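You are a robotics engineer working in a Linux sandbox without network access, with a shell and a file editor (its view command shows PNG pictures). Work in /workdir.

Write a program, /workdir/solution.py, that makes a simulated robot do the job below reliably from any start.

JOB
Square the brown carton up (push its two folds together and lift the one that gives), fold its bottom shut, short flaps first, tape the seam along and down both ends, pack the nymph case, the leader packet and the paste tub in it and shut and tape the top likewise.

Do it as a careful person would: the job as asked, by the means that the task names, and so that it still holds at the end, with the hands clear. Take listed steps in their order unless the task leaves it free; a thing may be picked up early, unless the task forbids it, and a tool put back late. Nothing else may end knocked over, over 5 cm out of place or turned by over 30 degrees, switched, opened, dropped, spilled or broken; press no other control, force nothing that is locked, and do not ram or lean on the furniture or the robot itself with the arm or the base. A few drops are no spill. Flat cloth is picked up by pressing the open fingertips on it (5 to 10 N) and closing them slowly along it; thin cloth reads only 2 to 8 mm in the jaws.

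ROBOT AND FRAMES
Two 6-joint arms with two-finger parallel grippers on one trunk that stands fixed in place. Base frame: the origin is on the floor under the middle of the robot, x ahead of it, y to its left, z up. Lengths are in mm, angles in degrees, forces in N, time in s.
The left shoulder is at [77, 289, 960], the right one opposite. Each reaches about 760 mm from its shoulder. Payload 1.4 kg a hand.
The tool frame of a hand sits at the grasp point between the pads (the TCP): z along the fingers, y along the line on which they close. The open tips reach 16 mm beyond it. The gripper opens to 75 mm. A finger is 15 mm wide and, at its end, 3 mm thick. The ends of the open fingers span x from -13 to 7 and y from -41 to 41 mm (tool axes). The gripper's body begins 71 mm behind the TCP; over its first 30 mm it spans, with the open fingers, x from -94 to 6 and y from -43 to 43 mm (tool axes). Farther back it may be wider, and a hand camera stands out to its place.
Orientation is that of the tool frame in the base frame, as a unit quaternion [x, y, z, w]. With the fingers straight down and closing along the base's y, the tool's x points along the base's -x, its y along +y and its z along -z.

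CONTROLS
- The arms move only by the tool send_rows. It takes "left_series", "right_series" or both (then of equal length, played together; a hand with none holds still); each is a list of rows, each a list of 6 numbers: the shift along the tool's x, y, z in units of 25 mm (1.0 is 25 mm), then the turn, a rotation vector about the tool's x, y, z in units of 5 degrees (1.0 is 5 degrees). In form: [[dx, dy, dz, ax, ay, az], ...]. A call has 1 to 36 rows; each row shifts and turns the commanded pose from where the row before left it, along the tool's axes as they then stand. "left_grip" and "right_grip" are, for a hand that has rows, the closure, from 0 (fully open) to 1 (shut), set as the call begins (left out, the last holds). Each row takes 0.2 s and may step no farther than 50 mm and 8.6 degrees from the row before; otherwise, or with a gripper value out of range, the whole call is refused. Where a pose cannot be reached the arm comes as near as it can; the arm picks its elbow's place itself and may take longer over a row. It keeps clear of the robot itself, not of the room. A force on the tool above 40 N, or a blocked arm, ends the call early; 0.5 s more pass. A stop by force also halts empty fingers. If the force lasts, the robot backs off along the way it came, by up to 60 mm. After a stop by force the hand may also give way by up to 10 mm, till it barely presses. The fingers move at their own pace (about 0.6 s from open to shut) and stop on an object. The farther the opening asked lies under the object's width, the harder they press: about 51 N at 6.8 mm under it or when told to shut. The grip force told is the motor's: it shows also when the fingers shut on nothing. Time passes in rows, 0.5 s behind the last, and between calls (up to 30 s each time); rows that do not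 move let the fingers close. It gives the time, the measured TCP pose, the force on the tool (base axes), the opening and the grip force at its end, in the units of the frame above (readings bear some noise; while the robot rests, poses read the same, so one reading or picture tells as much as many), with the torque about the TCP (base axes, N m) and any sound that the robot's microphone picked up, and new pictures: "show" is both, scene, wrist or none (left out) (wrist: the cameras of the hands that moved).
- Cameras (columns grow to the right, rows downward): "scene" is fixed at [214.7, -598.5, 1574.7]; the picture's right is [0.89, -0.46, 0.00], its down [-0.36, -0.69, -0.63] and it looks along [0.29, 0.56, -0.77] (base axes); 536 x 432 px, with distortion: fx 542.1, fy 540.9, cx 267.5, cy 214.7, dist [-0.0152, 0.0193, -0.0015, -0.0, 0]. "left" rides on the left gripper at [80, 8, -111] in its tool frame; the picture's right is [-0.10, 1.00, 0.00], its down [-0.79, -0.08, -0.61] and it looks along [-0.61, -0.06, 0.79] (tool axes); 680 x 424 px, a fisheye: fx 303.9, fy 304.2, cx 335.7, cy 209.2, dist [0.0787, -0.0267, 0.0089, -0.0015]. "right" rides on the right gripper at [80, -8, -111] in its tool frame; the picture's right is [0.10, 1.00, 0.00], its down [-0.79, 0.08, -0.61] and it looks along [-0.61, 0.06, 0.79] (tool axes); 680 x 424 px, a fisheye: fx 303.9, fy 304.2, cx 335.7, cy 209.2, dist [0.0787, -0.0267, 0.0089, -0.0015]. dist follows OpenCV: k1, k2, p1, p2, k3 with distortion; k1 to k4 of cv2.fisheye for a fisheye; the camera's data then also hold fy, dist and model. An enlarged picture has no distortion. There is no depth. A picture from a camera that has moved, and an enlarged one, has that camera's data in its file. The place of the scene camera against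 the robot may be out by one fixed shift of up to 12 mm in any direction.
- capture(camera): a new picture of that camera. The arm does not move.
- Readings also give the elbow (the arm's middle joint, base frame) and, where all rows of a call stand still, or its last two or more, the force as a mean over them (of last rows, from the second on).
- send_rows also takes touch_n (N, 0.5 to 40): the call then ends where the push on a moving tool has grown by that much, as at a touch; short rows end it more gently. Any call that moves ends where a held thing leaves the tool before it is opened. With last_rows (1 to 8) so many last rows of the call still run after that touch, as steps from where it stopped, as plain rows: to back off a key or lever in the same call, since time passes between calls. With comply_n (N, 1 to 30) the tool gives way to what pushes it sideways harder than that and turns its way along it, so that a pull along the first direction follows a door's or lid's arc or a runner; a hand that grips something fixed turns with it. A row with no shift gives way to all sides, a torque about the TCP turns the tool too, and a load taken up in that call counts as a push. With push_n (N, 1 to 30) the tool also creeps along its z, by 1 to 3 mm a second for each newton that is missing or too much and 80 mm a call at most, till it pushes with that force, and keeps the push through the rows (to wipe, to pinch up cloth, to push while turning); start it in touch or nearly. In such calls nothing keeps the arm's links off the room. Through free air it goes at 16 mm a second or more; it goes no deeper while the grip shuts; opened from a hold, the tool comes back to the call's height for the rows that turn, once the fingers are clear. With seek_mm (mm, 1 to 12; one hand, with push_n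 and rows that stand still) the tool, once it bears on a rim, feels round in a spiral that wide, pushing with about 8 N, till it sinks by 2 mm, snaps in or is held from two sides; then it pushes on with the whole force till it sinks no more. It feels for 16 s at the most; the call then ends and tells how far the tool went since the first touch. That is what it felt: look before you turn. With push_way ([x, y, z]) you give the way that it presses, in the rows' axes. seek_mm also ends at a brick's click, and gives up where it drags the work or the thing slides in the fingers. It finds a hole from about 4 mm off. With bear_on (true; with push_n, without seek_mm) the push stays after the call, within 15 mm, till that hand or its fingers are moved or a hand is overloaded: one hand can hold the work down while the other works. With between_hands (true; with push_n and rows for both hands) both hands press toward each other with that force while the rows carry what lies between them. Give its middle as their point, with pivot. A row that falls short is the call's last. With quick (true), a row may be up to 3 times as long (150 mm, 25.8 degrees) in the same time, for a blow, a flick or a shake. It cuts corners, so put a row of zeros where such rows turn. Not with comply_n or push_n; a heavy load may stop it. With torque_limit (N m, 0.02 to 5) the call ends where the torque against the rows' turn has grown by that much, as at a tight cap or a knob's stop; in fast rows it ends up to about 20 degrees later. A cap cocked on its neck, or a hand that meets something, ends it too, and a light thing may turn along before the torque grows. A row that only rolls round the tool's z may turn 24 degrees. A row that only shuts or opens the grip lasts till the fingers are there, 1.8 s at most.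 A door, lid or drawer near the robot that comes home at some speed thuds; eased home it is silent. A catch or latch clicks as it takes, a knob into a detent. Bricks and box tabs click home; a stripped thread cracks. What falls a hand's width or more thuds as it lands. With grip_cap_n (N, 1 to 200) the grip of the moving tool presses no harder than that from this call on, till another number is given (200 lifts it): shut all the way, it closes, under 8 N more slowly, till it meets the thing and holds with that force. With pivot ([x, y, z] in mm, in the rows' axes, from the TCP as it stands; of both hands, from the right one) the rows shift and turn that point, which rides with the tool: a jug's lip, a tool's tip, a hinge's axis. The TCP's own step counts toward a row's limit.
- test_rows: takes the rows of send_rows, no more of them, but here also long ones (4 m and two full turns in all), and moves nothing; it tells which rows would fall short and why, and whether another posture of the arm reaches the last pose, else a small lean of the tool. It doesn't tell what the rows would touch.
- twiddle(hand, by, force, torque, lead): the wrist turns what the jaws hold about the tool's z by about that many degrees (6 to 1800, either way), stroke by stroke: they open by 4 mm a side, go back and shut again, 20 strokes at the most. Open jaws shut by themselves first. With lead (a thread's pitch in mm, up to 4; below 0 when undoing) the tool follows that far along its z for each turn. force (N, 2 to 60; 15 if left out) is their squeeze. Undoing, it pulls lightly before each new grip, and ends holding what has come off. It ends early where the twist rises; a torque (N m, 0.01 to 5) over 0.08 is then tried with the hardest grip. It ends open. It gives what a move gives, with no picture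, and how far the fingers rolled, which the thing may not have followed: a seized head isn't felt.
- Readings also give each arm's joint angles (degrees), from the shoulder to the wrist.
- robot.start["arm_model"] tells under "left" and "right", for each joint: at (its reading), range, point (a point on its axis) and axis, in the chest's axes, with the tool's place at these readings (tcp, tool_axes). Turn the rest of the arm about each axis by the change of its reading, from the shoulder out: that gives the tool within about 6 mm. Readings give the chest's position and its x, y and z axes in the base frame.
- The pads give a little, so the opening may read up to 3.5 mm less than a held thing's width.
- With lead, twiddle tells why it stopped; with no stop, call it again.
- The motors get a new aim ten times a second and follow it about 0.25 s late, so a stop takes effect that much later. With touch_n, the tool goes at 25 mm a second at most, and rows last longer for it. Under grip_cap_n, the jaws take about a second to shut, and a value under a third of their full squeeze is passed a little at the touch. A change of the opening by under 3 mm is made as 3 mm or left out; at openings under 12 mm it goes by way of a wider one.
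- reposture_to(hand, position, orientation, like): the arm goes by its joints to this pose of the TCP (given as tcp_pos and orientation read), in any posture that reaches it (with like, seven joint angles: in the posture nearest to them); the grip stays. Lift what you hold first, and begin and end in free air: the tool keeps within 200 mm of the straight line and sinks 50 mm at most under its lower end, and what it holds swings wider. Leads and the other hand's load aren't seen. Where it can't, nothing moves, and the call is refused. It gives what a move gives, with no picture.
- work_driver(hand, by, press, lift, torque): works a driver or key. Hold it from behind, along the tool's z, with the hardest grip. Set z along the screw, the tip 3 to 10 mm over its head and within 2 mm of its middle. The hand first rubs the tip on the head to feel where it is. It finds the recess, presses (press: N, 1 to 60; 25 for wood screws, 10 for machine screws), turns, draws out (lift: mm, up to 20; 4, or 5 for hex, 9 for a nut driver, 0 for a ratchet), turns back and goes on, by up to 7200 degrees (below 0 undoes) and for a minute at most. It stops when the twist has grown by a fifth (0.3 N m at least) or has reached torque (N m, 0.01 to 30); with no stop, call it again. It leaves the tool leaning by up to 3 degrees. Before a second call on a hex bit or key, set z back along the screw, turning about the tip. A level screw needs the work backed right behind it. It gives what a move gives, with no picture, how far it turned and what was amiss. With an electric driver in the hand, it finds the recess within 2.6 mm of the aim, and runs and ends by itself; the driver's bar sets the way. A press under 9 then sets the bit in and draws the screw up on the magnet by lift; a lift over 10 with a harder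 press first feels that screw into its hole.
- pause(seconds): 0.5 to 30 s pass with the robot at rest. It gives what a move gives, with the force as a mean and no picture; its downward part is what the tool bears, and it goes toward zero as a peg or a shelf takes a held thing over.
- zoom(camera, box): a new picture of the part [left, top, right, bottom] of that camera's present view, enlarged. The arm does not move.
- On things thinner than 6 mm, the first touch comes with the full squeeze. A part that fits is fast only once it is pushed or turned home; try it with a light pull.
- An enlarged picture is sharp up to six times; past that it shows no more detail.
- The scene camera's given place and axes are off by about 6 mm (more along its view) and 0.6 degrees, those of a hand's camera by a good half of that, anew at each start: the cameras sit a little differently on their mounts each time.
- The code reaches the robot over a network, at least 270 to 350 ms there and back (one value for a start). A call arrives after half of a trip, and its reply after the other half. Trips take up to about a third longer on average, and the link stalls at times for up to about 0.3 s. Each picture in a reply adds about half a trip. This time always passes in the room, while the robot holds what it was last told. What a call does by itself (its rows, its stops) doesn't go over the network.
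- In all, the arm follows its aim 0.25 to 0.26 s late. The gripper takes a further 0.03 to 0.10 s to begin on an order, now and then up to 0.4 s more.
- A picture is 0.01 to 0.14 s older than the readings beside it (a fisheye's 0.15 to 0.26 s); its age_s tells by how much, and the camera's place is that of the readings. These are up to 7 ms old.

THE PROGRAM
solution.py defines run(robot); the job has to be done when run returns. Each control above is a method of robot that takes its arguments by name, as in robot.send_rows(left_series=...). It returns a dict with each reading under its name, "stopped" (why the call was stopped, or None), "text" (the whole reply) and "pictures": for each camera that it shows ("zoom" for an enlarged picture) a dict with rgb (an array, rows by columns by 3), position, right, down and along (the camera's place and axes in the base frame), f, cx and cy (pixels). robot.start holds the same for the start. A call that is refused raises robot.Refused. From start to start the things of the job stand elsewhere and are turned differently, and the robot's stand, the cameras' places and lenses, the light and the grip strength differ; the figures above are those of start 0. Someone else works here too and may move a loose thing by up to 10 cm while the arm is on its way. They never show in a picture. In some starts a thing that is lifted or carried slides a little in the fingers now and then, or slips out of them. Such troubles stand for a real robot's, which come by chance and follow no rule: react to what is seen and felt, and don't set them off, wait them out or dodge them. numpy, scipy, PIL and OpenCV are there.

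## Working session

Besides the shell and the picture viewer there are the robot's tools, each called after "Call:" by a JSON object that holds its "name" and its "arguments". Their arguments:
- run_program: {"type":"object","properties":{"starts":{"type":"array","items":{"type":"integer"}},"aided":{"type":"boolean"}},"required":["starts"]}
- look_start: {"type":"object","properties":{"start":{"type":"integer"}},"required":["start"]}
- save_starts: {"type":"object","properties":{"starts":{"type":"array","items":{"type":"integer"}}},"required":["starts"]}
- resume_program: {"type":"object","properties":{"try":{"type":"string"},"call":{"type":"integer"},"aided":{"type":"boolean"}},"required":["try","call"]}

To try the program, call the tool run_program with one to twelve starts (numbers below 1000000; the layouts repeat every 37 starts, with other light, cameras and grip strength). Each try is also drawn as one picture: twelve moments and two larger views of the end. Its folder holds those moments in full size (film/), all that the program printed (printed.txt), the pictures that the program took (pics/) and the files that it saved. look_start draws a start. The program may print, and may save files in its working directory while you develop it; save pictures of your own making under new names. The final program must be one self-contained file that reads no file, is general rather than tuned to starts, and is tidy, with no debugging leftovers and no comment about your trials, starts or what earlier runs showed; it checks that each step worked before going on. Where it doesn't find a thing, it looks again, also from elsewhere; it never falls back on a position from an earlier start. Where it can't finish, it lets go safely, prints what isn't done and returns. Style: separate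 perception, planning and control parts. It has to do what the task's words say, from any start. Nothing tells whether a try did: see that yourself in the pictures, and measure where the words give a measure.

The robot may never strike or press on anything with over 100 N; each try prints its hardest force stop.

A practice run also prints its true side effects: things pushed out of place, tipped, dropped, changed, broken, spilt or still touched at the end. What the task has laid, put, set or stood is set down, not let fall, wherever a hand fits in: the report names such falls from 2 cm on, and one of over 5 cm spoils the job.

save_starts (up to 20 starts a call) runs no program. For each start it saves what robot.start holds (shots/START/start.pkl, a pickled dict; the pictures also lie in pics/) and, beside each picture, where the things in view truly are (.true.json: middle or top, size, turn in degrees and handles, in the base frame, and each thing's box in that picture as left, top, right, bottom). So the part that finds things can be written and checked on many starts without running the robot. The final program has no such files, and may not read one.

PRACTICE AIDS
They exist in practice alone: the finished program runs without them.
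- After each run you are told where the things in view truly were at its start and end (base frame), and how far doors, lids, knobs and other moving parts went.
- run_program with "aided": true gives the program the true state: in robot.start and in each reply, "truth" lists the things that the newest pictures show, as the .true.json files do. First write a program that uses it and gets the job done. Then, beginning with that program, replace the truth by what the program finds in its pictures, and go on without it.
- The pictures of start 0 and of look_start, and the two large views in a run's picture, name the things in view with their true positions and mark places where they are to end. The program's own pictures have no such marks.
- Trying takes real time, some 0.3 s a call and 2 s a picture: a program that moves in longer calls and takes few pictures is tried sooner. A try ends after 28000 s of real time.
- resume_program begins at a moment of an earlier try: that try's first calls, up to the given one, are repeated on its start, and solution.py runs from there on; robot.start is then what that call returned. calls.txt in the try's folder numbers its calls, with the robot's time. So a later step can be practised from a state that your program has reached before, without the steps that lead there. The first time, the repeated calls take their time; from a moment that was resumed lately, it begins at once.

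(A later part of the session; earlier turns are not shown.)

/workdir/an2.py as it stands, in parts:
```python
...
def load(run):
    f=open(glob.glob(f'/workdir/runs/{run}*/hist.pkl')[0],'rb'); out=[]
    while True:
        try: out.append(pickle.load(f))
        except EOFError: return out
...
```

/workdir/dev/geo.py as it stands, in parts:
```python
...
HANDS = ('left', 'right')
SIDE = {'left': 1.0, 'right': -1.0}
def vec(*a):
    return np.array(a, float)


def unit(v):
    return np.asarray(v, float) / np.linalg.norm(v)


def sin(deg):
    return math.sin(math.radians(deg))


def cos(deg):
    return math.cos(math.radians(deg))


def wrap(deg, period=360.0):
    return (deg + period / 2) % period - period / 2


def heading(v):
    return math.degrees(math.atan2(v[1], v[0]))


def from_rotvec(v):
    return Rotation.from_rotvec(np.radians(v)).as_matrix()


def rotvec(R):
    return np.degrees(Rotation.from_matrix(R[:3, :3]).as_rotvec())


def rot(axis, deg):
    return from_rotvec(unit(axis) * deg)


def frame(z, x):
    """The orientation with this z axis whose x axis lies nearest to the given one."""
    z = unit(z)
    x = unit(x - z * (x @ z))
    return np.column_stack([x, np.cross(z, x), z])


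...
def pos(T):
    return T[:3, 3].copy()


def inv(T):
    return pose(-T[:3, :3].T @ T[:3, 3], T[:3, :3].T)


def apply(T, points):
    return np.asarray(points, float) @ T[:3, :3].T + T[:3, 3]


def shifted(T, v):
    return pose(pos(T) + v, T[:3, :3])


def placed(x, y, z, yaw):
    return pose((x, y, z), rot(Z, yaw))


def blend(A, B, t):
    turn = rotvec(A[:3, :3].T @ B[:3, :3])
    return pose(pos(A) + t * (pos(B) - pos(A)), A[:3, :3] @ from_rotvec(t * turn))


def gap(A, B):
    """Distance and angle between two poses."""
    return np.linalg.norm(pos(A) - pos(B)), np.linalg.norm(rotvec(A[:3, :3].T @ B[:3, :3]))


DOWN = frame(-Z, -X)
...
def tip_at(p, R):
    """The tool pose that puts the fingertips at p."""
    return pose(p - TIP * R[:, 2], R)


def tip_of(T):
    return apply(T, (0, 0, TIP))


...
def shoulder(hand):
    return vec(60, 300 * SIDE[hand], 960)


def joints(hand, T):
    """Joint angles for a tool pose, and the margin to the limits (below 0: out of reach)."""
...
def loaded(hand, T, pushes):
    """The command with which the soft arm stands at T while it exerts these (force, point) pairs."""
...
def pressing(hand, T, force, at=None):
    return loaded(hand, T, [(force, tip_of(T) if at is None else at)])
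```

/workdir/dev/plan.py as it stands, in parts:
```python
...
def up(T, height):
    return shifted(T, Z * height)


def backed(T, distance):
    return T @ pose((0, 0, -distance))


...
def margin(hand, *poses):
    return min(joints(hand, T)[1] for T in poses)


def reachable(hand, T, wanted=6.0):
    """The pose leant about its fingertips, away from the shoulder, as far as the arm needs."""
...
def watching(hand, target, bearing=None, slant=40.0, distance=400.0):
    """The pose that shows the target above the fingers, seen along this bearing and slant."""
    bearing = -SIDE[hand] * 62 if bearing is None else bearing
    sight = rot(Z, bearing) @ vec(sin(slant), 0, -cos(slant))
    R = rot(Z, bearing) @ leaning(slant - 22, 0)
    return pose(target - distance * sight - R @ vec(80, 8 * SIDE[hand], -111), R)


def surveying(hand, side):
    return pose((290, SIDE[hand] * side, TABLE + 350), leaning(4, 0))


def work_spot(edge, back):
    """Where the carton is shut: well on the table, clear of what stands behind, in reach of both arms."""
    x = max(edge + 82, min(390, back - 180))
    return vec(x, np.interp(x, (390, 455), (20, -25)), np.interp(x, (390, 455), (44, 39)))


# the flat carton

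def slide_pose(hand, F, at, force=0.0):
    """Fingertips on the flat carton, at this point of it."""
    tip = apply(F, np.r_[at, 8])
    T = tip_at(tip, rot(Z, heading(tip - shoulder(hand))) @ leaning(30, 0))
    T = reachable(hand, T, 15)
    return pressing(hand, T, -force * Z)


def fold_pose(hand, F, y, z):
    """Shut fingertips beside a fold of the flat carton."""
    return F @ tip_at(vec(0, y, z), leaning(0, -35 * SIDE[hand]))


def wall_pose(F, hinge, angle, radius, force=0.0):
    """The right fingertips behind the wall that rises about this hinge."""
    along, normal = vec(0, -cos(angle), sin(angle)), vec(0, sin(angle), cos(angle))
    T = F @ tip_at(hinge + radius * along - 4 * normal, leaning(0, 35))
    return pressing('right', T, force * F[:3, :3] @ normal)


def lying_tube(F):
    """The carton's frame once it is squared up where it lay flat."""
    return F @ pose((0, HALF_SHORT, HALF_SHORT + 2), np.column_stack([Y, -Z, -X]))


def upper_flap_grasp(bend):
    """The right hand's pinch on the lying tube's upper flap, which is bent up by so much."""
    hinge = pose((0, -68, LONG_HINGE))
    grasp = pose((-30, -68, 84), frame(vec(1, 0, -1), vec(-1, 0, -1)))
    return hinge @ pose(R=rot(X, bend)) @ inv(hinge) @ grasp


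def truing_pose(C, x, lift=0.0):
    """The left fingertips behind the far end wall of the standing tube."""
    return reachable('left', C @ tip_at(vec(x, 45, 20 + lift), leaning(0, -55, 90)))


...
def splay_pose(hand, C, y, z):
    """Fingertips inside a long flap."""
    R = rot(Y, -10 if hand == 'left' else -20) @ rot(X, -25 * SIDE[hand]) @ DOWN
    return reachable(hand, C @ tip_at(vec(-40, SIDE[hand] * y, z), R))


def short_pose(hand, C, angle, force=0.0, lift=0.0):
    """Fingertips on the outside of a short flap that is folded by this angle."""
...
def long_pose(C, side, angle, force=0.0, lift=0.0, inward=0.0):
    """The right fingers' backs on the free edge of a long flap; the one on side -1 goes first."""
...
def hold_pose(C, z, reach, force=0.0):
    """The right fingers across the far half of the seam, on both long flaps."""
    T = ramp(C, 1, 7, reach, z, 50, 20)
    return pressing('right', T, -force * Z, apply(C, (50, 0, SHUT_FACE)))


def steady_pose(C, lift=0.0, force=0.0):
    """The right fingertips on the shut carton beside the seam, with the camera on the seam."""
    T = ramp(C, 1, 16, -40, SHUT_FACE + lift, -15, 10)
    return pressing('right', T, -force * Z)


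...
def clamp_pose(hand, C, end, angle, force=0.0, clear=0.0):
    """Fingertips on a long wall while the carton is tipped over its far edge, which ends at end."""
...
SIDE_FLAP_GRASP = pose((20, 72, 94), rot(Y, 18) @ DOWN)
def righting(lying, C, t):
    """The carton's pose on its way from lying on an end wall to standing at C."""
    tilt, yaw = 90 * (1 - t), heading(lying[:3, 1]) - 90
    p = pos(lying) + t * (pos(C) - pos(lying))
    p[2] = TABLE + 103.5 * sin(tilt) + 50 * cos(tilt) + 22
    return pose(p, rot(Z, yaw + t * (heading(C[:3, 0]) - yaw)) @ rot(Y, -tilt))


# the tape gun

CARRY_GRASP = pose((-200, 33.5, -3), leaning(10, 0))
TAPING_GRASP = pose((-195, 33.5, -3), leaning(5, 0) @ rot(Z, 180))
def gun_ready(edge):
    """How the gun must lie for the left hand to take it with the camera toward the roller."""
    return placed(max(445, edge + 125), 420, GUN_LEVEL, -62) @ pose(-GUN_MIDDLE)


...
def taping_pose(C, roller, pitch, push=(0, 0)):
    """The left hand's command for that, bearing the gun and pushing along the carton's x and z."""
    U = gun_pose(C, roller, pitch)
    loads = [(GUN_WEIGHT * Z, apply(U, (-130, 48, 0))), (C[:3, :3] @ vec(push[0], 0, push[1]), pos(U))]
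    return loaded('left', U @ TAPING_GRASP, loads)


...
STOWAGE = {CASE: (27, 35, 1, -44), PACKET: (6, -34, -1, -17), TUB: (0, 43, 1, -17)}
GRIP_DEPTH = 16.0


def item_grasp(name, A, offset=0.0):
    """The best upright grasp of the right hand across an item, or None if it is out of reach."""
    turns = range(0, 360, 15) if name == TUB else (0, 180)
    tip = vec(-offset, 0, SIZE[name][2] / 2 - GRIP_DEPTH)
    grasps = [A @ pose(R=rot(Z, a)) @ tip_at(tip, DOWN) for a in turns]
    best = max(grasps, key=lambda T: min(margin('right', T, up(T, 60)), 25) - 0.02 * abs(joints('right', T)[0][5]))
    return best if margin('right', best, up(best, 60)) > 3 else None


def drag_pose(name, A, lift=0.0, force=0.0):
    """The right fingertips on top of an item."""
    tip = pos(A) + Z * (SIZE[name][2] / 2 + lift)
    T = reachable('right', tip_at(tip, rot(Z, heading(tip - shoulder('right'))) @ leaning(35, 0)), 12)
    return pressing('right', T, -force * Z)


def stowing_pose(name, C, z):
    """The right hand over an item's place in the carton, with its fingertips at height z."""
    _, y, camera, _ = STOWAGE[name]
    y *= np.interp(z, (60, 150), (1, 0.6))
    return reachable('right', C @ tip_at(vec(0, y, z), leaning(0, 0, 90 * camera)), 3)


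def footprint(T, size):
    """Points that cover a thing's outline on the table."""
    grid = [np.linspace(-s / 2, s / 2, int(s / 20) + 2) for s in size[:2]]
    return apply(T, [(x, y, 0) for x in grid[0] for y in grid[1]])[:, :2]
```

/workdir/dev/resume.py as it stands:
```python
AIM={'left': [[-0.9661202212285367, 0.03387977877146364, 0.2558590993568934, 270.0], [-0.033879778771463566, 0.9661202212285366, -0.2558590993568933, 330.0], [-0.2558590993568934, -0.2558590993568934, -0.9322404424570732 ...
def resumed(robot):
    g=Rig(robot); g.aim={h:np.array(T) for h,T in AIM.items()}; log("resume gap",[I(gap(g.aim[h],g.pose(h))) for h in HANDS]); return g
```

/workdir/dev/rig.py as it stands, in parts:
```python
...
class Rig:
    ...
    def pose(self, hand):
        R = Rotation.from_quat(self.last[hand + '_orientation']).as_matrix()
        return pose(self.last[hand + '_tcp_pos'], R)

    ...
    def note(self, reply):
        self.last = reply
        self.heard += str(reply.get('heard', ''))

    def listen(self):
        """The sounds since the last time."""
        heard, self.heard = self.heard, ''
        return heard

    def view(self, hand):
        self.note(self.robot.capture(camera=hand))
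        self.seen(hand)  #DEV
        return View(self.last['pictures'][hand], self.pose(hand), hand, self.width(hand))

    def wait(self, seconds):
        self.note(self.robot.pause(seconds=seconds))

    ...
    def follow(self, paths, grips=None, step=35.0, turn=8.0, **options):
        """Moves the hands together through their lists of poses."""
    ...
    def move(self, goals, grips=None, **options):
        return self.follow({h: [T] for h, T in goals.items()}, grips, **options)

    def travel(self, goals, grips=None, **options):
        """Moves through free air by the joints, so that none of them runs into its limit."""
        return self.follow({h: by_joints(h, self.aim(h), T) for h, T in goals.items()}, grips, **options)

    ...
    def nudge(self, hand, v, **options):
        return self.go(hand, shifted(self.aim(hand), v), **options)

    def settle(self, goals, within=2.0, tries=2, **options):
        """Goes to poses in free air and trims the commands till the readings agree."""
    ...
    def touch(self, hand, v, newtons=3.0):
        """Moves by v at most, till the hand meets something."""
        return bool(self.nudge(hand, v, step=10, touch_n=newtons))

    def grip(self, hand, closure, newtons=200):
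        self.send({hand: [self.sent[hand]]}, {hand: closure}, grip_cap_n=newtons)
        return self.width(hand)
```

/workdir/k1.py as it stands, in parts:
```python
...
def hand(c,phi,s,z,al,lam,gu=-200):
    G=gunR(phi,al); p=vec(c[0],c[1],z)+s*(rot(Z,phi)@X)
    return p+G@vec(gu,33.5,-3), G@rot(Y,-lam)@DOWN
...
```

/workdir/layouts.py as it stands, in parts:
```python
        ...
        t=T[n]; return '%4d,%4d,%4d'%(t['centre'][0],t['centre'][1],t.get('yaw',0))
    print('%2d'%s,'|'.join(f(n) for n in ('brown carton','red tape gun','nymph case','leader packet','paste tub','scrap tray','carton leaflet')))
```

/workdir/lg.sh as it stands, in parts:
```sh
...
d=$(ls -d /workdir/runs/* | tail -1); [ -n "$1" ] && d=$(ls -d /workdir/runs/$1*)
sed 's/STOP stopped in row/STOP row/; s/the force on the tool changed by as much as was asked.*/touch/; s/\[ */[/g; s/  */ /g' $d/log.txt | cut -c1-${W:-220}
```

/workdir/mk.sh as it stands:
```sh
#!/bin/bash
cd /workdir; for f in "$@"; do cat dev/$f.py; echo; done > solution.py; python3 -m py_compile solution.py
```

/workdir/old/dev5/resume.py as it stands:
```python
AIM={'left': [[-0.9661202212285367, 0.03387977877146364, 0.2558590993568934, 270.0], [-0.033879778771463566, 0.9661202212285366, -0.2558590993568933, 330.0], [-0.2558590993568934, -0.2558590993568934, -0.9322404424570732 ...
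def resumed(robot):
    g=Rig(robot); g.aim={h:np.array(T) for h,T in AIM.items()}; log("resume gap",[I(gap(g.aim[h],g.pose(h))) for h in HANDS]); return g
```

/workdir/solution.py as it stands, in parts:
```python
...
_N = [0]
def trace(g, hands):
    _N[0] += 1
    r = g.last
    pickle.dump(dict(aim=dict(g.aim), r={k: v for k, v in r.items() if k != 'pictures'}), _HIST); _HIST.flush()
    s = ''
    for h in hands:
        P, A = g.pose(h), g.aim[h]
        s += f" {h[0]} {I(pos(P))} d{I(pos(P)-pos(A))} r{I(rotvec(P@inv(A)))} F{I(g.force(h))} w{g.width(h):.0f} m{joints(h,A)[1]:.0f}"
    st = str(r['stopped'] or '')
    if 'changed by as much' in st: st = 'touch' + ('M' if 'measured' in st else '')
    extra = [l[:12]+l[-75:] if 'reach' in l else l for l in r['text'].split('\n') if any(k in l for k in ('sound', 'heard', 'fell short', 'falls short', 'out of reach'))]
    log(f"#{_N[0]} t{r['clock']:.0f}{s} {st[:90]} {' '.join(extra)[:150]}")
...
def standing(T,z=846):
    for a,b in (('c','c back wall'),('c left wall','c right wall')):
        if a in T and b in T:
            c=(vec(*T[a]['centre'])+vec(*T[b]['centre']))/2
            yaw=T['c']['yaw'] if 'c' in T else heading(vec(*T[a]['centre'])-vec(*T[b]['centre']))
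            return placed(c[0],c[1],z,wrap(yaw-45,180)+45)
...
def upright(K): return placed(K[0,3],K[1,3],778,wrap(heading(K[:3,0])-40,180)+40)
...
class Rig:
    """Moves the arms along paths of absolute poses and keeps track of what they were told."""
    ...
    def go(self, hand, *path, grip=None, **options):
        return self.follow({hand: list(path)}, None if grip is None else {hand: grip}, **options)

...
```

```bash
cd /workdir; cat > dev/job.py <<'E'
# ---------------------------------------------------------------- control: the steps of the job

OPEN, SHUT = {h: 0.0 for h in HANDS}, {h: 1.0 for h in HANDS}


class Stuck(Exception):
    """A step could not be done."""


def closure(width):
    return float(np.clip(1 - width / 75, 0, 1))


class Bench:
    """Knows where things are and looks again when they are needed."""

    def __init__(self, rig):
        self.rig = rig
        self.ground = self.flat = self.gun = self.carton = self.spot = None
        self.items = {}

    def overview(self, sides):
        views = []
        for side in sides:
            self.rig.travel({h: surveying(h, side) for h in HANDS}, OPEN)
            views += [self.rig.view(h) for h in HANDS]
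        return views

    def watch(self, target, hands=HANDS, **how):
        self.rig.travel({h: watching(h, target, **how) for h in hands}, {h: 0.0 for h in hands})
        return [self.rig.view(h) for h in hands]

    def survey(self):
        views = []
        for sides in ((380, 150), (260,), (480, 100)):
            views += self.overview(sides)
            self.flat, self.gun = find_flat(views), find_gun(views)
            self.items = {name: find_item(views, name) for name in SIZE}
            if all(T is not None for T in (self.flat, self.gun, *self.items.values())):
                break
        else:
            raise Stuck('the carton, the gun or an item is not to be seen')
        loose = [footprint(self.flat, FLAT_SIZE), self.gun_footprint()]
        self.ground = Ground(views, loose + [footprint(A, SIZE[n]) for n, A in self.items.items()])
        self.spot = work_spot(self.ground.edge, self.ground.back)

    def gun_footprint(self):
        return footprint(self.gun @ pose(GUN_MIDDLE), (310, 125))

    def see(self, what, find, target, hands=HANDS):
        """Looks at a place, then from elsewhere, then over the whole table, till find gives a result."""
        for look in (lambda: self.watch(target, hands), lambda: self.watch(target, hands, slant=25, distance=370),
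                     lambda: self.overview((380, 150))):
            found = find(look())
            if found is not None:
                return found
        raise Stuck(f'the {what} is not to be seen')

    def see_flat(self):
        self.flat = self.see('flat carton', find_flat, pos(self.flat))
        return self.flat

    def see_gun(self):
        self.gun = self.see('tape gun', find_gun, apply(self.gun, GUN_MIDDLE), ('left',))
        return self.gun

    def see_item(self, name):
        self.items[name] = self.see(name, lambda views: find_item(views, name), pos(self.items[name]), ('right',))
        return self.items[name]

    def see_carton(self, **expected):
        guess = self.carton._replace(**expected)
        self.carton = self.see('carton', lambda views: fit_carton(views, guess), pos(guess.pose) + 30 * Z)
        return self.carton

    def room(self, points, beside=()):
        """How far these points lie from the table's edge and from all that stands on it but the things named."""
        others = [footprint(A, SIZE[n]) for n, A in self.items.items() if n not in beside]
        if self.flat is not None and 'carton' not in beside:
            others.append(footprint(self.flat, FLAT_SIZE))
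        if self.carton is not None:
            others.append(footprint(self.carton.pose, (220, 160)))
        return min([self.ground.room(points)] + [distance(points, other) for other in others])


class Items:
    """Handles the three items with the right hand."""

    def __init__(self, rig, bench):
        self.rig, self.bench = rig, bench

    def drag_nearer(self, name):
        """Draws an item that is too far to grasp toward the arm, with the fingertips on its top."""
        rig, A = self.rig, self.bench.items[name]
        outline, inward = footprint(A, SIZE[name]), heading(shoulder('right') - pos(A))
        options = []
        for turn in range(-75, 76, 15):
            room = 30.0
            for length in range(20, 260, 20):
                v = rot(Z, inward + turn) @ X * length
                room = min(room, self.bench.room(outline + v[:2], [name]) + max(0, 40 - length) / 2)
                near = np.linalg.norm((pos(A) + v - shoulder('right'))[:2]) < GRASP_REACH
                options.append((min(room, 15) * 10 + 100 * near - 0.2 * length - 0.3 * abs(turn)
                                - np.linalg.norm((pos(A) + v - shoulder('right'))[:2]) * (not near) / 2, tuple(v)))
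                if near:
                    break
        v = vec(*max(options)[1])
        rig.travel({'right': drag_pose(name, A, 60)}, {'right': 1})
        rig.settle({'right': drag_pose(name, A, 15)}, tries=1)
        rig.go('right', drag_pose(name, A, 0, 6), step=8)
        path = [drag_pose(name, shifted(A, t * v), 0, 6) for t in np.linspace(0, 1, 5)]
        rig.go('right', *path, step=10)
        rig.go('right', drag_pose(name, shifted(A, v), 5), drag_pose(name, shifted(A, v), 90), step=20)
        self.bench.items[name] = shifted(A, v)

    def pick(self, name, offset=0.0):
        """Takes an item; returns the hand's pose in the item's frame."""
        rig, bench, width = self.rig, self.bench, SIZE[name][1]
        A = bench.see_item(name)
        for _ in range(8):
            G = item_grasp(name, A, offset)
            if G is None:
                self.drag_nearer(name)
                A = bench.see_item(name)
                continue
            rig.travel({'right': up(G, 60)}, {'right': 0})
            rig.settle({'right': up(G, 45)}, tries=1)
            seen = find_item([rig.view('right')], name, A)
            if seen is None:
                rig.nudge('right', 80 * Z)
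                A = bench.see_item(name)
                continue
            moved, A = gap(A, seen), seen
            bench.items[name] = A
            if moved[0] > 20 or moved[1] > 15 or item_grasp(name, A, offset) is None:
                continue
            G = A @ min(item_grasps(name, offset), key=lambda T: gap(A @ T, G)[1])
            rig.settle({'right': up(G, 22)}, tries=1)
            if not rig.go('right', G, step=10) and abs(rig.grip('right', 1, 25) - width) < 6:
                rig.go('right', up(G, 45), step=15)
                if abs(rig.width('right') - width) < 6:
                    return inv(A) @ G
            rig.grip('right', 0)
            rig.go('right', up(G, 100))
            A = bench.see_item(name)
        raise Stuck(f'the {name} could not be picked up')

    def holding(self, name):
        return abs(self.rig.width('right') - SIZE[name][1]) < 6

    def in_the_way(self, name, zone):
        return distance(footprint(self.bench.items[name], SIZE[name]), zone) < 15

    def free_place(self, name, zone, grasp):
        A, best = self.bench.items[name], (-np.inf, None)
        for x in np.arange(self.bench.ground.edge + 40, 620, 20):
            for y in np.arange(-520, -100, 20):
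                away = vec(x, y, 0) - shoulder('right') * vec(1, 1, 0)
                if not 200 < np.linalg.norm(away) < GRASP_REACH:
                    continue
                for yaw in (heading(away), heading(away) + 75, heading(away) - 75):
                    B = placed(x, y, A[2, 3], yaw + heading(A[:3, 0]) - heading((A @ grasp)[:3, 0]) + 180)
                    outline = footprint(B, SIZE[name])
                    room = min(self.bench.room(outline, [name]), distance(outline, zone), 40)
                    score = room - 0.03 * gap(A, B)[0] - 0.02 * gap(A, B)[1]
                    if score > best[0] and margin('right', B @ grasp, up(B @ grasp, 60)) > 5:
                        best = score, B
        return best[1]

    def clear(self, zone):
        """Sets aside the items that lie where the carton will be handled."""
        rig, items = self.rig, self.bench.items
        for _ in range(8):
            names = [n for n in items if self.in_the_way(n, zone)]
            if not names:
                return
            name = min(names, key=lambda n: np.linalg.norm(pos(items[n]) - shoulder('right')))
            grasp = self.pick(name)
            B = self.free_place(name, zone, grasp)
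            rig.travel({'right': up(B @ grasp, 45)}, step=25)
            if self.holding(name):
                rig.settle({'right': up(B @ grasp, 15)}, tries=1)
                rig.go('right', up(B @ grasp, -3), step=8)
                items[name] = B
            rig.grip('right', 0)
            rig.nudge('right', 90 * Z)
            self.bench.see_item(name)
        raise Stuck('the items could not be set aside')

    def stow(self, name):
        """Lays an item on the carton's middle strip, which the short flaps leave free."""
        rig, bench = self.rig, self.bench
        offset, _, _, foot = STOWAGE[name]
        for _ in range(3):
            C = bench.carton.pose
            self.pick(name, offset)
            over = stowing_pose(name, C, 150)
            via = reachable('right', tip_at(vec(C[0, 3] - 20, C[1, 3] - 190, tip_of(over)[2]), rig.aim('right')[:3, :3]))
            rig.travel({'right': via}, step=25)
            rig.travel({'right': over}, step=25)
            rig.settle({'right': over}, tries=1)
            if not self.holding(name):
                continue
            rig.go('right', stowing_pose(name, C, 100), step=15)
            rig.settle({'right': stowing_pose(name, C, 45)}, step=15)
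            rig.touch('right', Z * (foot + SIZE[name][2] - GRIP_DEPTH - 50), 4)
            rig.grip('right', closure(SIZE[name][1] + 10))
            rig.go('right', *[stowing_pose(name, C, z) for z in (60, 100, 150)], step=20)
            del bench.items[name]
            bench.see_carton()
            return
        raise Stuck(f'the {name} could not be packed')


class Gun:
    """Handles the tape gun with the left hand."""

    def __init__(self, rig, bench):
        self.rig, self.bench = rig, bench
        self.home = None
        self.in_hand = False
        self.free_trim = np.eye(4)
        self.bias = np.zeros(4)

    def take(self, grasp):
        rig, bench = self.rig, self.bench
        for _ in range(4):
            U = bench.see_gun()
            rig.travel({'left': up(U @ grasp, 90)}, {'left': 0})
            rig.settle({'left': up(U @ grasp, 60)}, tries=1)
            seen = find_gun([rig.view('left')], U)
            if seen is not None and gap(seen, U)[0] < 30:
                bench.gun = U = seen
                rig.settle({'left': up(U @ grasp, 40)}, tries=1)
                self.free_trim = rig.trim['left']
                if not rig.go('left', U @ grasp, step=15) and 17 < rig.grip('left', 1) < 27:
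                    self.in_hand = True
                    return U
                rig.grip('left', 0)
            rig.nudge('left', 90 * Z)
        raise Stuck('the tape gun could not be picked up')

    def release(self, U, grasp):
        rig = self.rig
        rig.trim['left'] = self.free_trim
        rig.go('left', up(U @ grasp, -2), step=10)
        rig.grip('left', 0.2)
        self.in_hand, self.bench.gun = False, U
        rig.go('left', up(U @ grasp, 110))

    def bearing(self, U, grasp):
        return loaded('left', U @ grasp, [(GUN_WEIGHT * Z, apply(U, (-130, 48, 0)))])

    def lay(self, goal):
        """Moves the lying gun to another place on the table."""
        for _ in range(3):
            U = self.take(CARRY_GRASP)
            if self.home is None:
                self.home = U
            middle = pose(GUN_MIDDLE)
            path = [up(blend(U @ middle, goal @ middle, t), 12) @ inv(middle) for t in np.linspace(0, 1, 6)]
            self.rig.go('left', *[self.bearing(P, CARRY_GRASP) for P in path], step=20, turn=5)
            self.release(goal, CARRY_GRASP)
            off = gap(self.bench.see_gun() @ middle, goal @ middle)
            if off[0] < 25 and off[1] < 12:
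                return
        raise Stuck('the tape gun could not be laid in place')

    def roller(self, C):
        """Where the readings put the roller on the carton, and the gun's pitch."""
        U = inv(C) @ self.rig.pose('left') @ inv(TAPING_GRASP)
        return np.r_[pos(U), heading((-U[0, 0], -U[2, 0]))]

    def to(self, C, x, z, pitch, push=(0, 0), step=8.0, pressed=None, gain=0.6):
        """Moves the roller in the seam's plane; what it misses across the push is made up next time."""
        goal = vec(x, 0, z, pitch)
        aim = goal + self.bias
        if self.rig.go('left', taping_pose(C, aim[:3], aim[3], push), step=step, turn=4):
            raise Stuck('the tape gun was stopped')
        free = vec(pressed != 'wall', 1, pressed != 'top', 1)
        self.bias = np.clip(self.bias + gain * free * (goal - self.roller(C)), -25, 25)

    def sighted(self, C):
        """The carton's frame, shifted so that the readings give the roller's place as it is seen."""
        view = self.rig.view('right')
        carton = fit_carton([view], self.bench.carton, steady=True)
        if carton is None:
            return C
        self.bench.carton = carton
        read = self.rig.pose('left') @ inv(TAPING_GRASP)
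        seen = find_roller(view, carton, apply(inv(C), pos(read)))
        return C if seen is None else shifted(carton.pose, pos(read) - apply(carton.pose, seen))

    def tape(self):
        """Lays one strip up the near end, along the seam and down the far end, and cuts it."""
        rig, C = self.rig, self.bench.carton.pose
        wall, top = HALF_LONG + BOARD + ROLLER, SHUT_FACE + ROLLER
        U = self.take(TAPING_GRASP)
        self.bias = np.zeros(4)
        rig.go('left', self.bearing(up(U, 170), TAPING_GRASP), step=15)
        rig.travel({'left': taping_pose(C, (-150, 0, 130), 92)}, step=25, turn=6)
        self.to(C, -145, 75, 92, step=15, gain=0.9)
        self.to(C, -128, 62, 92)
        C = self.sighted(C)
        self.to(C, -134, 40, 92)
        self.to(C, -134, -5, 92, step=12)
        rig.listen()
        self.to(C, -wall, -5, 92, (4, 0), 6, 'wall')
        for z in (20, 42):
            self.to(C, -wall, z, 92, (4, 1.5), 8, 'wall')
        log('near', rig.listen())  #DEV
        self.to(C, -wall, 56, 92, (1.5, 0), 8, 'wall')
        self.to(C, -108, top + 8, 92)
        self.to(C, -90, top + 6, 92)
        self.to(C, -88, top, 92, (0, -8), 8, 'top')
        for x in (-84, -55, -25):
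            C = self.sighted(C)
            self.to(C, x, top, 92, (2.5, -8), 8, 'top')
        log('top', rig.listen())  #DEV
        self.steady()
        for x, pitch in ((10, 78), (45, 60), (75, 46), (98, 37)):
            C = self.sighted(C)
            self.to(C, x, top, pitch, (2.5, -7), 8, 'top')
        log('top2', rig.listen())  #DEV
        C = self.sighted(C)
        self.to(C, wall, top - 2, 35, (1.5, -2), 8, 'top')
        self.to(C, wall + 9, 48, 34)
        self.to(C, wall, 36, 34, (-4, 0), 8, 'wall')
        for z in (15, -8):
            self.to(C, wall, z, 34, (-4, -1), 8, 'wall')
        log('far', rig.listen())  #DEV
        for pitch in (45, 55, 63):
            self.to(C, wall, -8, pitch, (-4, 0), 8, 'wall')
            if 'snap' in rig.listen():
                log('snap', pitch)  #DEV
                break
        self.to(C, wall + 22, 5, pitch)
        self.to(C, wall + 22, 110, pitch, step=25)
        rig.nudge('right', 90 * Z, step=20)
        self.put_down()

    def steady(self):
        """Once the tape holds the flaps, the right hand leaves the seam and holds the carton beside it."""
        rig, C = self.rig, self.bench.carton.pose
        rig.go('right', hold_pose(C, SHUT_FACE + 12, 18), step=12)
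        rig.go('right', hold_pose(C, SHUT_FACE + 18, -55), steady_pose(C, 18) @ pose((0, 0, -15)), step=20)
        rig.go('right', steady_pose(C, 0, 12), step=10)

    def put_down(self):
        U = gun_ready(self.bench.ground.edge)
        self.rig.travel({'left': self.bearing(up(U, 185), TAPING_GRASP)}, step=25, turn=6)
        self.rig.go('left', self.bearing(up(U, 20), TAPING_GRASP), step=20)
        self.release(U, TAPING_GRASP)


class Job:
    def __init__(self, robot):
        self.rig = Rig(robot)
        self.bench = Bench(self.rig)
        self.items = Items(self.rig, self.bench)
        self.gun = Gun(self.rig, self.bench)

    def place(self, z):
        x, y, yaw = self.bench.spot
        return placed(x, y, z, yaw)

    def flat_place(self):
        y = np.clip(self.bench.gun_footprint()[:, 1].min() - FOLD - 80, 0, 90)
        return placed(min(self.bench.spot[0] + 25, self.bench.ground.back - 140), y, TABLE, 0)

    def make_room(self):
        self.bench.survey()
        F, goal = self.bench.flat, self.flat_place()
        swept = [footprint(blend(F, goal, t), FLAT_SIZE) for t in np.linspace(0.3, 1, 8)]
        fingers = footprint(goal @ pose((0, -FOLD - 25, 0)), (90, 60))
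        self.items.clear(np.vstack(swept + [fingers, footprint(self.place(TABLE), (310, 240))]))

    def fetch_flat(self):
        """Slides the flat carton to where both hands reach its folds, with its bottom flaps near."""
        rig, goal = self.rig, self.flat_place()
        for _ in range(9):
            F = self.bench.see_flat()
            turn = -heading(F[:3, 0])
            if gap(F, goal)[0] < 25 and abs(turn) < 8:
                return F
            turn = np.clip(turn, -50, 50)
            end = pose(pos(goal), rot(Z, turn) @ F[:3, :3])
            at = {h: (F[:3, :3].T @ rot(Z, -turn / 2) @ vec(-30, 92 * SIDE[h], 0))[:2] for h in HANDS}
            rig.travel({h: up(slide_pose(h, F, at[h]), 70) for h in HANDS}, SHUT)
            rig.settle({h: up(slide_pose(h, F, at[h]), 18) for h in HANDS}, tries=1)
            rig.follow({h: [slide_pose(h, blend(F, end, t), at[h], 6) for t in np.linspace(0, 1, 7)] for h in HANDS}, step=10)
            rig.follow({h: [up(slide_pose(h, end, at[h]), z) for z in (5, 90)] for h in HANDS}, step=20)
            self.bench.flat = end
        raise Stuck('the flat carton could not be slid into reach')

    def open_folds(self, F, height):
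        """Pushes the two folds together, lifts the right one and leads its wall past upright."""
        rig, beside = self.rig, {h: SIDE[h] * (FOLD + 22) for h in HANDS}
        rig.travel({h: fold_pose(h, F, beside[h], 90) for h in HANDS}, SHUT)
        rig.settle({h: fold_pose(h, F, beside[h], 18) for h in HANDS})
        tips = {}
        for h, lift in (('left', 1.0), ('right', height)):
            rig.touch(h, -40 * Z)
            floor = apply(inv(F), tip_of(rig.pose(h)))[2]
            rig.go(h, fold_pose(h, F, beside[h] - 5 * SIDE[h], floor + lift + 4), step=8)
            rig.settle({h: fold_pose(h, F, beside[h] - 10 * SIDE[h], floor + lift)}, 0.7, 1, step=8)
            tips[h] = floor + lift
        for force, lift in ((0, 0), (5, 0), (10, 0), (12, 6), (15, 12), (15, 24)):
            goals = {h: fold_pose(h, F, SIDE[h] * (FOLD + 2), tips[h] + lift * (h == 'right')) for h in HANDS}
            pushes = {h: -SIDE[h] * force * F[:3, 1] - 2 * Z * (h == 'left') for h in HANDS}
            rig.move({h: pressing(h, goals[h], pushes[h]) for h in HANDS}, step=4, turn=2)
        left = apply(inv(F), tip_of(rig.pose('left')))[1]
        hinge = vec(0, left - 2 * HALF_LONG - 3, tips['right'] + 1)
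        stop = pressing('left', fold_pose('left', F, left, tips['left']), -3 * F[:3, 1] - 2 * Z)
        rig.move({'left': stop, 'right': wall_pose(F, hinge, 14, 130)}, step=4, turn=2)
        rig.go('right', *[wall_pose(F, hinge, a, 125, 2) for a in (25, 40, 55, 70)], step=12)
        for _ in range(2):
            rig.go('right', *[wall_pose(F, hinge, a, 120, f) for a, f in ((85, 3), (100, 4), (115, 5), (132, 9))], step=10)
            rig.go('right', *[wall_pose(F, hinge, a, 120) for a in (120, 100, 80, 65)], step=20)
        rig.move({'left': fold_pose('left', F, left + 25, 15), 'right': wall_pose(F, hinge, 55, 140)}, step=15)
        rig.move({'left': fold_pose('left', F, left + 90, 200), 'right': fold_pose('right', F, -FOLD, 210)})
        return F @ pose((0, left - FOLD - 2, 0))

    def square(self):
        bench = self.bench
        for height in (3.0, 1.5, 5.0, 2.5):
            F = self.open_folds(self.fetch_flat(), height)
            views = bench.watch(apply(F, (0, HALF_SHORT, 70)))
            tube = fit_carton(views, Carton(lying_tube(F)))
            if tube is not None and abs(tube.shear) < 20:
                bench.flat, bench.carton = None, tube
                return
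        raise Stuck('the carton did not square up')

    def stand_up(self):
        """Stands the tube on its top flaps and trues its corners."""
        rig, bench = self.rig, self.bench
        L, C = bench.carton.pose @ pose((bench.carton.offset(), 0, 0)), self.place(ON_FLAPS)
        grasp = upper_flap_grasp(15)
        entry = pose(pos(upper_flap_grasp(0)), grasp[:3, :3])
        rig.travel({'right': up(L @ backed(entry, 70), 60)}, {'right': 0.2})
        rig.settle({'right': L @ backed(entry, 60)}, tries=1)
        rig.settle({'right': L @ entry}, step=20)
        rig.go('right', L @ grasp, grip=1, step=5, grip_cap_n=200)
        rig.wait(1)
        log('pinch', rig.width('right'))  #DEV
        lifted = shifted(L, vec(0, 10, 50))
        path = [blend(lifted, up(C, 25), t) @ upper_flap_grasp(15 - 15 * t) for t in np.linspace(0, 1, 8)]
        rig.go('right', path[0], step=10)
        rig.go('right', *path, step=20, turn=5)
        rig.settle({'right': up(C, 18) @ upper_flap_grasp(0)}, tries=1)
        rig.go('right', C @ upper_flap_grasp(0), step=8)
        rig.travel({'left': truing_pose(C, 165, 110)}, {'left': 1})
        rig.go('left', truing_pose(C, 165))
        rig.go('left', truing_pose(C, 90), truing_pose(C, 135), step=8)
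        rig.go('left', truing_pose(C, 160, 120))
        rig.grip('right', 0.5)
        rig.go('right', backed(rig.aim('right'), 70), up(backed(rig.aim('right'), 70), 40))
        bench.see_carton(pose=C, shear=0.0)

    def splay(self):
        """Bends the long flaps outward, so that the short ones pass between them."""
        rig, C = self.rig, self.bench.carton.pose

        def tips(y, z):
            return {h: splay_pose(h, C, y, z) for h in HANDS}

        rig.travel(tips(52, 150), SHUT)
        rig.settle(tips(52, 135), tries=1)
        for y, z, step in ((52, 96, 12), (84, 96, 6), (58, 100, 10), (58, 160, 30)):
            rig.move(tips(y, z), step=step)
        self.bench.see_carton()

    def fold_shorts(self):
        """Folds both short flaps far past level, so that they spring back no farther than level."""
        rig, bench = self.rig, self.bench
        for _ in range(3):
            self.splay()
            C = bench.carton.pose
            first = min(bench.carton.shorts) - 25
            rig.travel({h: short_pose(h, C, -25, lift=62) for h in HANDS}, SHUT)
            rig.settle({h: short_pose(h, C, first) for h in HANDS}, tries=1, step=15)
            angles = [*np.arange(first + 25, 146, 15), 155]
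            stopped = rig.follow({h: [short_pose(h, C, a, min(5.5, a / 4) if a < 80 else 4) for a in angles] for h in HANDS}, step=8)
            if not stopped:
                rig.wait(15)
                rig.follow({h: [short_pose(h, C, a) for a in (130, 105, 80, 55)] for h in HANDS}, step=15)
            rig.move({h: short_pose(h, C, 55, lift=70) for h in HANDS}, step=20)
            if min(bench.see_carton(shorts=(90.0, 90.0)).shorts) > 85:
                return
        raise Stuck('the short flaps do not stay down')

    def fold_longs(self):
        """Creases the long flaps one by one, then holds both down with the right hand."""
        rig, bench = self.rig, self.bench
        for side in (-1, 1):
            C = bench.carton.pose
            rig.travel({'right': long_pose(C, side, 0, lift=60 if side > 0 else 35, inward=-12)}, {'right': 1})
            rig.settle({'right': long_pose(C, side, 0, lift=22, inward=-12)}, tries=1)
            forces = (3, 6, 8, 8, 8, 8, 8, 8) if side < 0 else (3, 6, 8, 8, 8, 12, 14, 15)
            path = [long_pose(C, side, a, f, inward=5 * (side < 0 or a < 40))
                    for a, f in zip((5, 12, 20, 30, 45, 60, 75, 90), forces)]
            rig.go('right', *path, step=8)
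            rig.wait(5)
            rig.go('right', long_pose(C, side, 90, lift=70), step=15)
            bench.see_carton(longs=(50.0 * (side > 0), 50.0))
        C = bench.carton.pose
        rig.travel({'right': hold_pose(C, 130, 38)}, {'right': 1})
        rig.settle({'right': hold_pose(C, 110, 38)}, tries=1)
        rig.go('right', *[hold_pose(C, *p) for p in ((80, 35, 8), (65, 28, 12), (55, 18, 14), (49, 18, 14))], step=8)
        bench.carton = fit_carton([rig.view(h) for h in HANDS], bench.carton._replace(longs=(90.0, 90.0)))

    def close_end(self):
        self.fold_shorts()
        self.fold_longs()
        self.gun.tape()
        C = self.bench.see_carton().pose
        self.bench.watch(apply(C, (100, 0, 20)), ('left',), bearing=heading(C[:3, 0]) - 125, slant=55, distance=260)

    def turn_over(self):
        """Tips the carton onto its far end with both hands, then stands it on its bottom with the left."""
        rig, bench = self.rig, self.bench
        C, (x, y, _) = bench.carton.pose, bench.spot
        end = placed(min(x - 25, bench.ground.back - 181), y, TABLE, 5)

        def clamp(angle, force=0.0, clear=0.0, lift=0.0):
            return {h: up(clamp_pose(h, C, end, angle, force, clear), lift) for h in HANDS}

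        rig.travel(clamp(0, 0, 18, 50), SHUT)
        rig.settle(clamp(0, 0, 18), tries=1, step=15)
        rig.move(clamp(0), step=5)
        angles = (0, 5, 10, 15, 22, 30, 38, 45, 52, 60, 66, 72, 78, 84, 90)
        rig.follow({h: [clamp(a, 12)[h] for a in angles] for h in HANDS}, step=8, turn=4)
        rig.move(clamp(90, 0, 18), step=6)
        rig.move({h: reachable(h, T) for h, T in clamp(90, 0, 40, 60).items()})
        lying = end @ pose((LONG_HINGE + FLAP, 0, 103.5), rot(Y, -90))
        N = bench.see_carton(pose=lying, shorts=(0.0, 0.0), longs=(0.0, 0.0), legs=90.0).pose
        C, grasp = self.place(ON_BOTTOM), SIDE_FLAP_GRASP
        rig.travel({'left': up(N @ backed(grasp, 52), 120)}, {'left': 0.3})
        rig.settle({'left': N @ backed(grasp, 52)}, tries=1)
        rig.settle({'left': N @ grasp}, tries=1, step=12)
        log('pinch', rig.grip('left', 1))  #DEV
        rig.go('left', *[righting(N, C, t) @ grasp for t in np.linspace(0, 1, 9)], step=15, turn=5)
        rig.settle({'left': righting(N, C, 1) @ grasp}, tries=1)
        rig.go('left', C @ grasp, step=6)
        rig.grip('left', 0.5)
        rig.go('left', backed(rig.aim('left'), 60))
        bench.see_carton(pose=C)

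    def pack(self):
        self.splay()
        for name in (CASE, PACKET, TUB):
            self.items.stow(name)

    def steps(self):
        return [('make room for the carton', self.make_room),
                ('square the carton up', self.square),
                ('stand it bottom up', self.stand_up),
                ('lay the tape gun ready', lambda: self.gun.lay(gun_ready(self.bench.ground.edge))),
                ('shut and tape the bottom', self.close_end),
                ('turn the carton over', self.turn_over),
                ('pack the items', self.pack),
                ('shut and tape the top', self.close_end),
                ('put the tape gun back', lambda: self.gun.lay(self.gun.home))]

E
python3 - <<'E'
import re
p='/workdir/dev/plan.py'; s=open(p).read()
a=s.index('def item_grasp('); b=s.index('def drag_pose')
s=s[:a]+'''def item_grasps(name, offset):
    """Upright grasps across an item, in its frame."""
    tip = vec(-offset, 0, SIZE[name][2] / 2 - GRIP_DEPTH)
    return [pose(R=rot(Z, a)) @ tip_at(tip, DOWN) for a in range(0, 360, 15 if name == TUB else 180)]


def item_grasp(name, A, offset):
    """The grasp that suits the right arm best, or None if the item is out of its reach."""
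    def ease(T):
        return min(margin('right', T, up(T, 60)), 25) - 0.02 * abs(joints('right', T)[0][5])

    best = max((A @ T for T in item_grasps(name, offset)), key=ease)
    return best if margin('right', best, up(best, 60)) > 3 else None


'''+s[b:]
s=s.replace("GRIP_DEPTH = 16.0\n","GRIP_DEPTH = 16.0\nGRASP_REACH = 470.0\n")
s+='''
def distance(a, b):
    return float(np.sqrt(((a[:, None] - b[None]) ** 2).sum(2).min()))

'''
open(p,'w').write(s)
E
cat > dev/stub.py <<'E'
from collections import namedtuple
class Carton(namedtuple('Carton','pose shear shorts longs legs',defaults=(0.0,(0.0,0.0),(0.0,0.0),0.0))):
    def offset(self): return -HALF_SHORT*sin(self.shear)
class View:
    def __init__(s,pic,tcp,hand,width): s.pic,s.tcp,s.hand,s.width=pic,tcp,hand,width; s.id=len(SEEN)-1
def find_flat(views): return record('find_flat',views,(),true_flat(views))
def find_gun(views,guess=None): return record('find_gun',views,(guess,),true_gun(views,guess))
def find_item(views,name,guess=None): return record('find_item',views,(name,guess),true_item(views,name,guess))
def fit_carton(views,guess,steady=False): return record('fit_carton',views,(tuple(guess),steady),true_carton(views,guess))
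def find_roller(view,carton,guess): return record('find_roller',[view],(tuple(carton),guess),true_roller(view,carton,guess))
class Ground:
    def __init__(s,views,loose):
        record('Ground',views,(loose,),None); t=merged(views)['scrap tray']['centre']
        s.tray=vec(*t[:2]); s.edge=t[0]-185; s.back=t[0]+125
    def room(s,P):
        q=np.abs(P-s.tray)-(42,52)
        return min((P[:,0]-s.edge).min(),np.linalg.norm(np.maximum(q,0),axis=1).min(),(P[:,1]-(s.tray[1]-140)).min())
E
cat > dev/log.py <<'E'
import builtins, pickle
np.set_printoptions(precision=1, suppress=True, linewidth=200)
_LOG = open('log.txt', 'w'); _REC = open('rec.pkl', 'wb'); SEEN=[]; _N=[0]
def log(*a): builtins.print(*a, file=_LOG, flush=True)
def I(v): return ','.join(str(int(round(x))) for x in v)
def dump(*a): pickle.dump(a,_REC); _REC.flush()
def trace(g, hands):
    import sys
    r = g.last; s = ''; f=sys._getframe(1)
    while f.f_locals.get('self') is g: f=f.f_back
    dump('move',dict(g.sent),{k:v for k,v in r.items() if k not in('pictures','text','truth')},f.f_code.co_name,f.f_lineno)
    for h in hands:
        P, A = g.pose(h), g.aim(h)
        s += f" {h[0]} {I(pos(P))} d{I(pos(P)-pos(A))} r{I(rotvec(P@inv(A)))} F{I(r[h+'_force'])} w{g.width(h):.0f} m{joints(h,g.sent[h])[1]:.0f}"
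    st = str(r['stopped'] or '')
    st = ('touch' if 'changed by as much' in st else '!STOP '+st[:110]) if st else ''
    extra = ['!'+l[:12]+l[-90:] for l in r['text'].split('\n') if any(k in l for k in ('fell short', 'falls short', 'out of reach'))]
    log(f"#{r['clock']:.0f} {f.f_code.co_name}{s} {st} {' '.join(extra)[:150]} {r.get('heard','')}")
def seen(g,hand):
    T={t['name']:t for t in g.last.get('truth',[])}; SEEN.append(T); _N[0]=g
    dump('view',hand,g.pose(hand),g.width(hand),T,g.last['clock'],{h:g.pose(h) for h in HANDS})
def merged(views):
    T={}
    for v in views: T.update(SEEN[v.id])
    return T
def record(fn,views,args,res):
    dump('call',fn,[v.id for v in views],args,tuple(res) if isinstance(res,tuple) else res)
    log('  >',fn,args[0] if fn=='find_item' else '',show(res)); return res
def show(r):
    if r is None: return 'None'
    if isinstance(r,tuple): return show(r[0])+f' sh{r[1]:.0f} S{I(r[2])} L{I(r[3])}'
    if r.shape==(4,4):
        k=0 if abs(r[2,0])<0.7 else 1
        return I(pos(r))+f' yaw{heading(r[:3,k]):.0f}'
    return I(r)
def true_flat(views):
    T=merged(views)
    if 'brown carton' in T:
        t=T['brown carton']; return placed(*t['centre'][:2],TABLE,t['yaw']+90)@pose((0,-70,0))
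    for n,y in (('brown carton back wall',-70),('brown carton left wall',100)):
        if n in T:
            t=T[n]; return placed(*t['centre'][:2],TABLE,heading(t['axis'])+180)@pose((0,-y,0))
def true_gun(views,guess):
    t=merged(views).get('red tape gun')
    return None if t is None else placed(*t['centre'],t['yaw'])@pose(-GUN_MIDDLE)
def true_item(views,name,guess):
    t=merged(views).get(name)
    if t is None: return None
    yaw=t['yaw']
    if guess is not None: yaw=heading(guess[:3,0])+(0 if name==TUB else wrap(yaw-heading(guess[:3,0]),180))
    return placed(*t['centre'],yaw)
def true_carton(views,guess):
    T={k.replace('brown carton','c'):v for k,v in merged(views).items()}
    ws=[k for k in ('c left wall','c right wall','c back wall') if k in T]
    if not ws: return None
    w=T[ws[0]]['now']; w=180-w if 'back' in ws[0] else w
    if w<45: return None
    loc={'c':(70*cos(w),72*sin(w),0),'c back wall':(-70*cos(w),-72*sin(w),0),'c left wall':(102,0,0),'c right wall':(-102,0,0)}
    ks=[k for k in loc if k in T]
    if len(ks)<2: return None
    A=np.array([loc[k] for k in ks],float); B=np.array([T[k]['centre'] for k in ks])
    R=Rotation.align_vectors(np.vstack([B-B.mean(0),150*vec(*T[ws[0]]['axis'])]),np.vstack([A-A.mean(0),150*Z]))[0].as_matrix()
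    K=pose(B.mean(0)-R@A.mean(0),R); e='bottom'; sh=90-w; names=('left','right')
    if K[:3,2]@guess.pose[:3,2]<0: K=K@pose(R=rot(Y,180)); e='top'; sh=-sh; names=names[::-1]
    f=lambda n,d: T.get(f'c {n} {e} flap',{'now':d})['now']
    tilt=np.linalg.norm(rotvec(rot(Z,-heading((K[:3,:3]@guess.pose[:3,:3].T)[:,0]))@K[:3,:3]@guess.pose[:3,:3].T))
    if tilt>3: log('  ! tilt',round(tilt))
    if tilt>25: return None
    return Carton(K,sh,tuple(f(n,d) for n,d in zip(names,guess.shorts)),tuple(f(n,d) for n,d in zip(('front','back'),guess.longs)),guess.legs)
def true_roller(view,carton,guess):
    g=_N[0]; t=SEEN[view.id].get('red tape gun')
    if t is None:
        g.note(g.robot.capture(camera='left')); dump('skip'); t={t['name']:t for t in g.last.get('truth',[])}.get('red tape gun')
    if t is None: return None
    U=g.pose('left')@inv(TAPING_GRASP)
    a=unit(apply(U,(-235.5,33.5,0))-apply(U,GUN_MIDDLE)); b=unit(vec(*t['handles'][0])-vec(*t['centre']))
    R=from_rotvec(np.degrees(np.cross(a,b)))@U[:3,:3]
    log('   guess',I(guess))
    return apply(inv(carton.pose),vec(*t['centre'])-R@GUN_MIDDLE)
E
cat > dev/main.py <<'E'
Rig.seen=seen
def run(robot):
    import traceback
    job=Job(robot); steps=job.steps(); first=0
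    if STATE:
        S=pickle.loads(bytes.fromhex(STATE)); first=S['k']
        job.rig.sent,job.rig.trim=S['sent'],S['trim']; job.gun.home=S['home']
        for k,v in S['bench'].items(): setattr(job.bench,k,v)
        if job.bench.carton is not None: job.bench.carton=Carton(*job.bench.carton)
        job.bench.ground=Ground.__new__(Ground); job.bench.ground.__dict__=S['ground']
    for k,(name,step) in list(enumerate(steps))[first:LAST]:
        b=job.bench
        if k:
            job.rig.wait(0.5)
            dump('state',dict(k=k,clock=job.rig.last['clock'],sent=job.rig.sent,trim=job.rig.trim,home=job.gun.home,ground=b.ground.__dict__,bench=dict(flat=b.flat,gun=b.gun,carton=None if b.carton is None else tuple(b.carton),spot=b.spot,items=b.items)))
        log('==',k,name)
        try: step()
        except Exception: log('!!',traceback.format_exc()[-600:]); print('failed',name); return
    log('== done')
E
cat > res.py <<'E'
"""res.py RUN STEP [LAST] -> dev/resume.py ; res.py - 0 LAST for a fresh run"""
import sys,glob,pickle
def recs(d):
    f=open(d+'/rec.pkl','rb')
    while True:
        try: yield pickle.load(f)
        except EOFError: return
if __name__=='__main__':
    last=int(sys.argv[3]) if len(sys.argv)>3 else 99; st=''
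    if sys.argv[1]!='-':
        d=glob.glob(f'/workdir/runs/{sys.argv[1]}*')[0]
        S=[r[1] for r in recs(d) if r[0]=='state' and r[1]['k']==int(sys.argv[2])][0]; st=pickle.dumps(S).hex()
        L=[l.split() for l in open(d+'/calls.txt') if l.split() and l.split()[0].isdigit()]
        print(d.split('/')[-1],min(L,key=lambda l:abs(float(l[1])-S['clock'])))
    open('/workdir/dev/resume.py','w').write(f'STATE={st!r}\nLAST={last}\n')
E
cat > b.sh <<'E'
#!/bin/bash
cd /workdir; python3 res.py "$@" && ./mk.sh geo things log ${EYES:-stub} plan rig job resume main
E
chmod +x b.sh; ./b.sh - 0 3; head -3 runs/053*/calls.txt; df -h . | tail -1
```

```text
1 3.5 s send_rows
2 4.9 s send_rows
3 7.2 s send_rows
/dev/vda        252G  2.1G   80G   3% /
```

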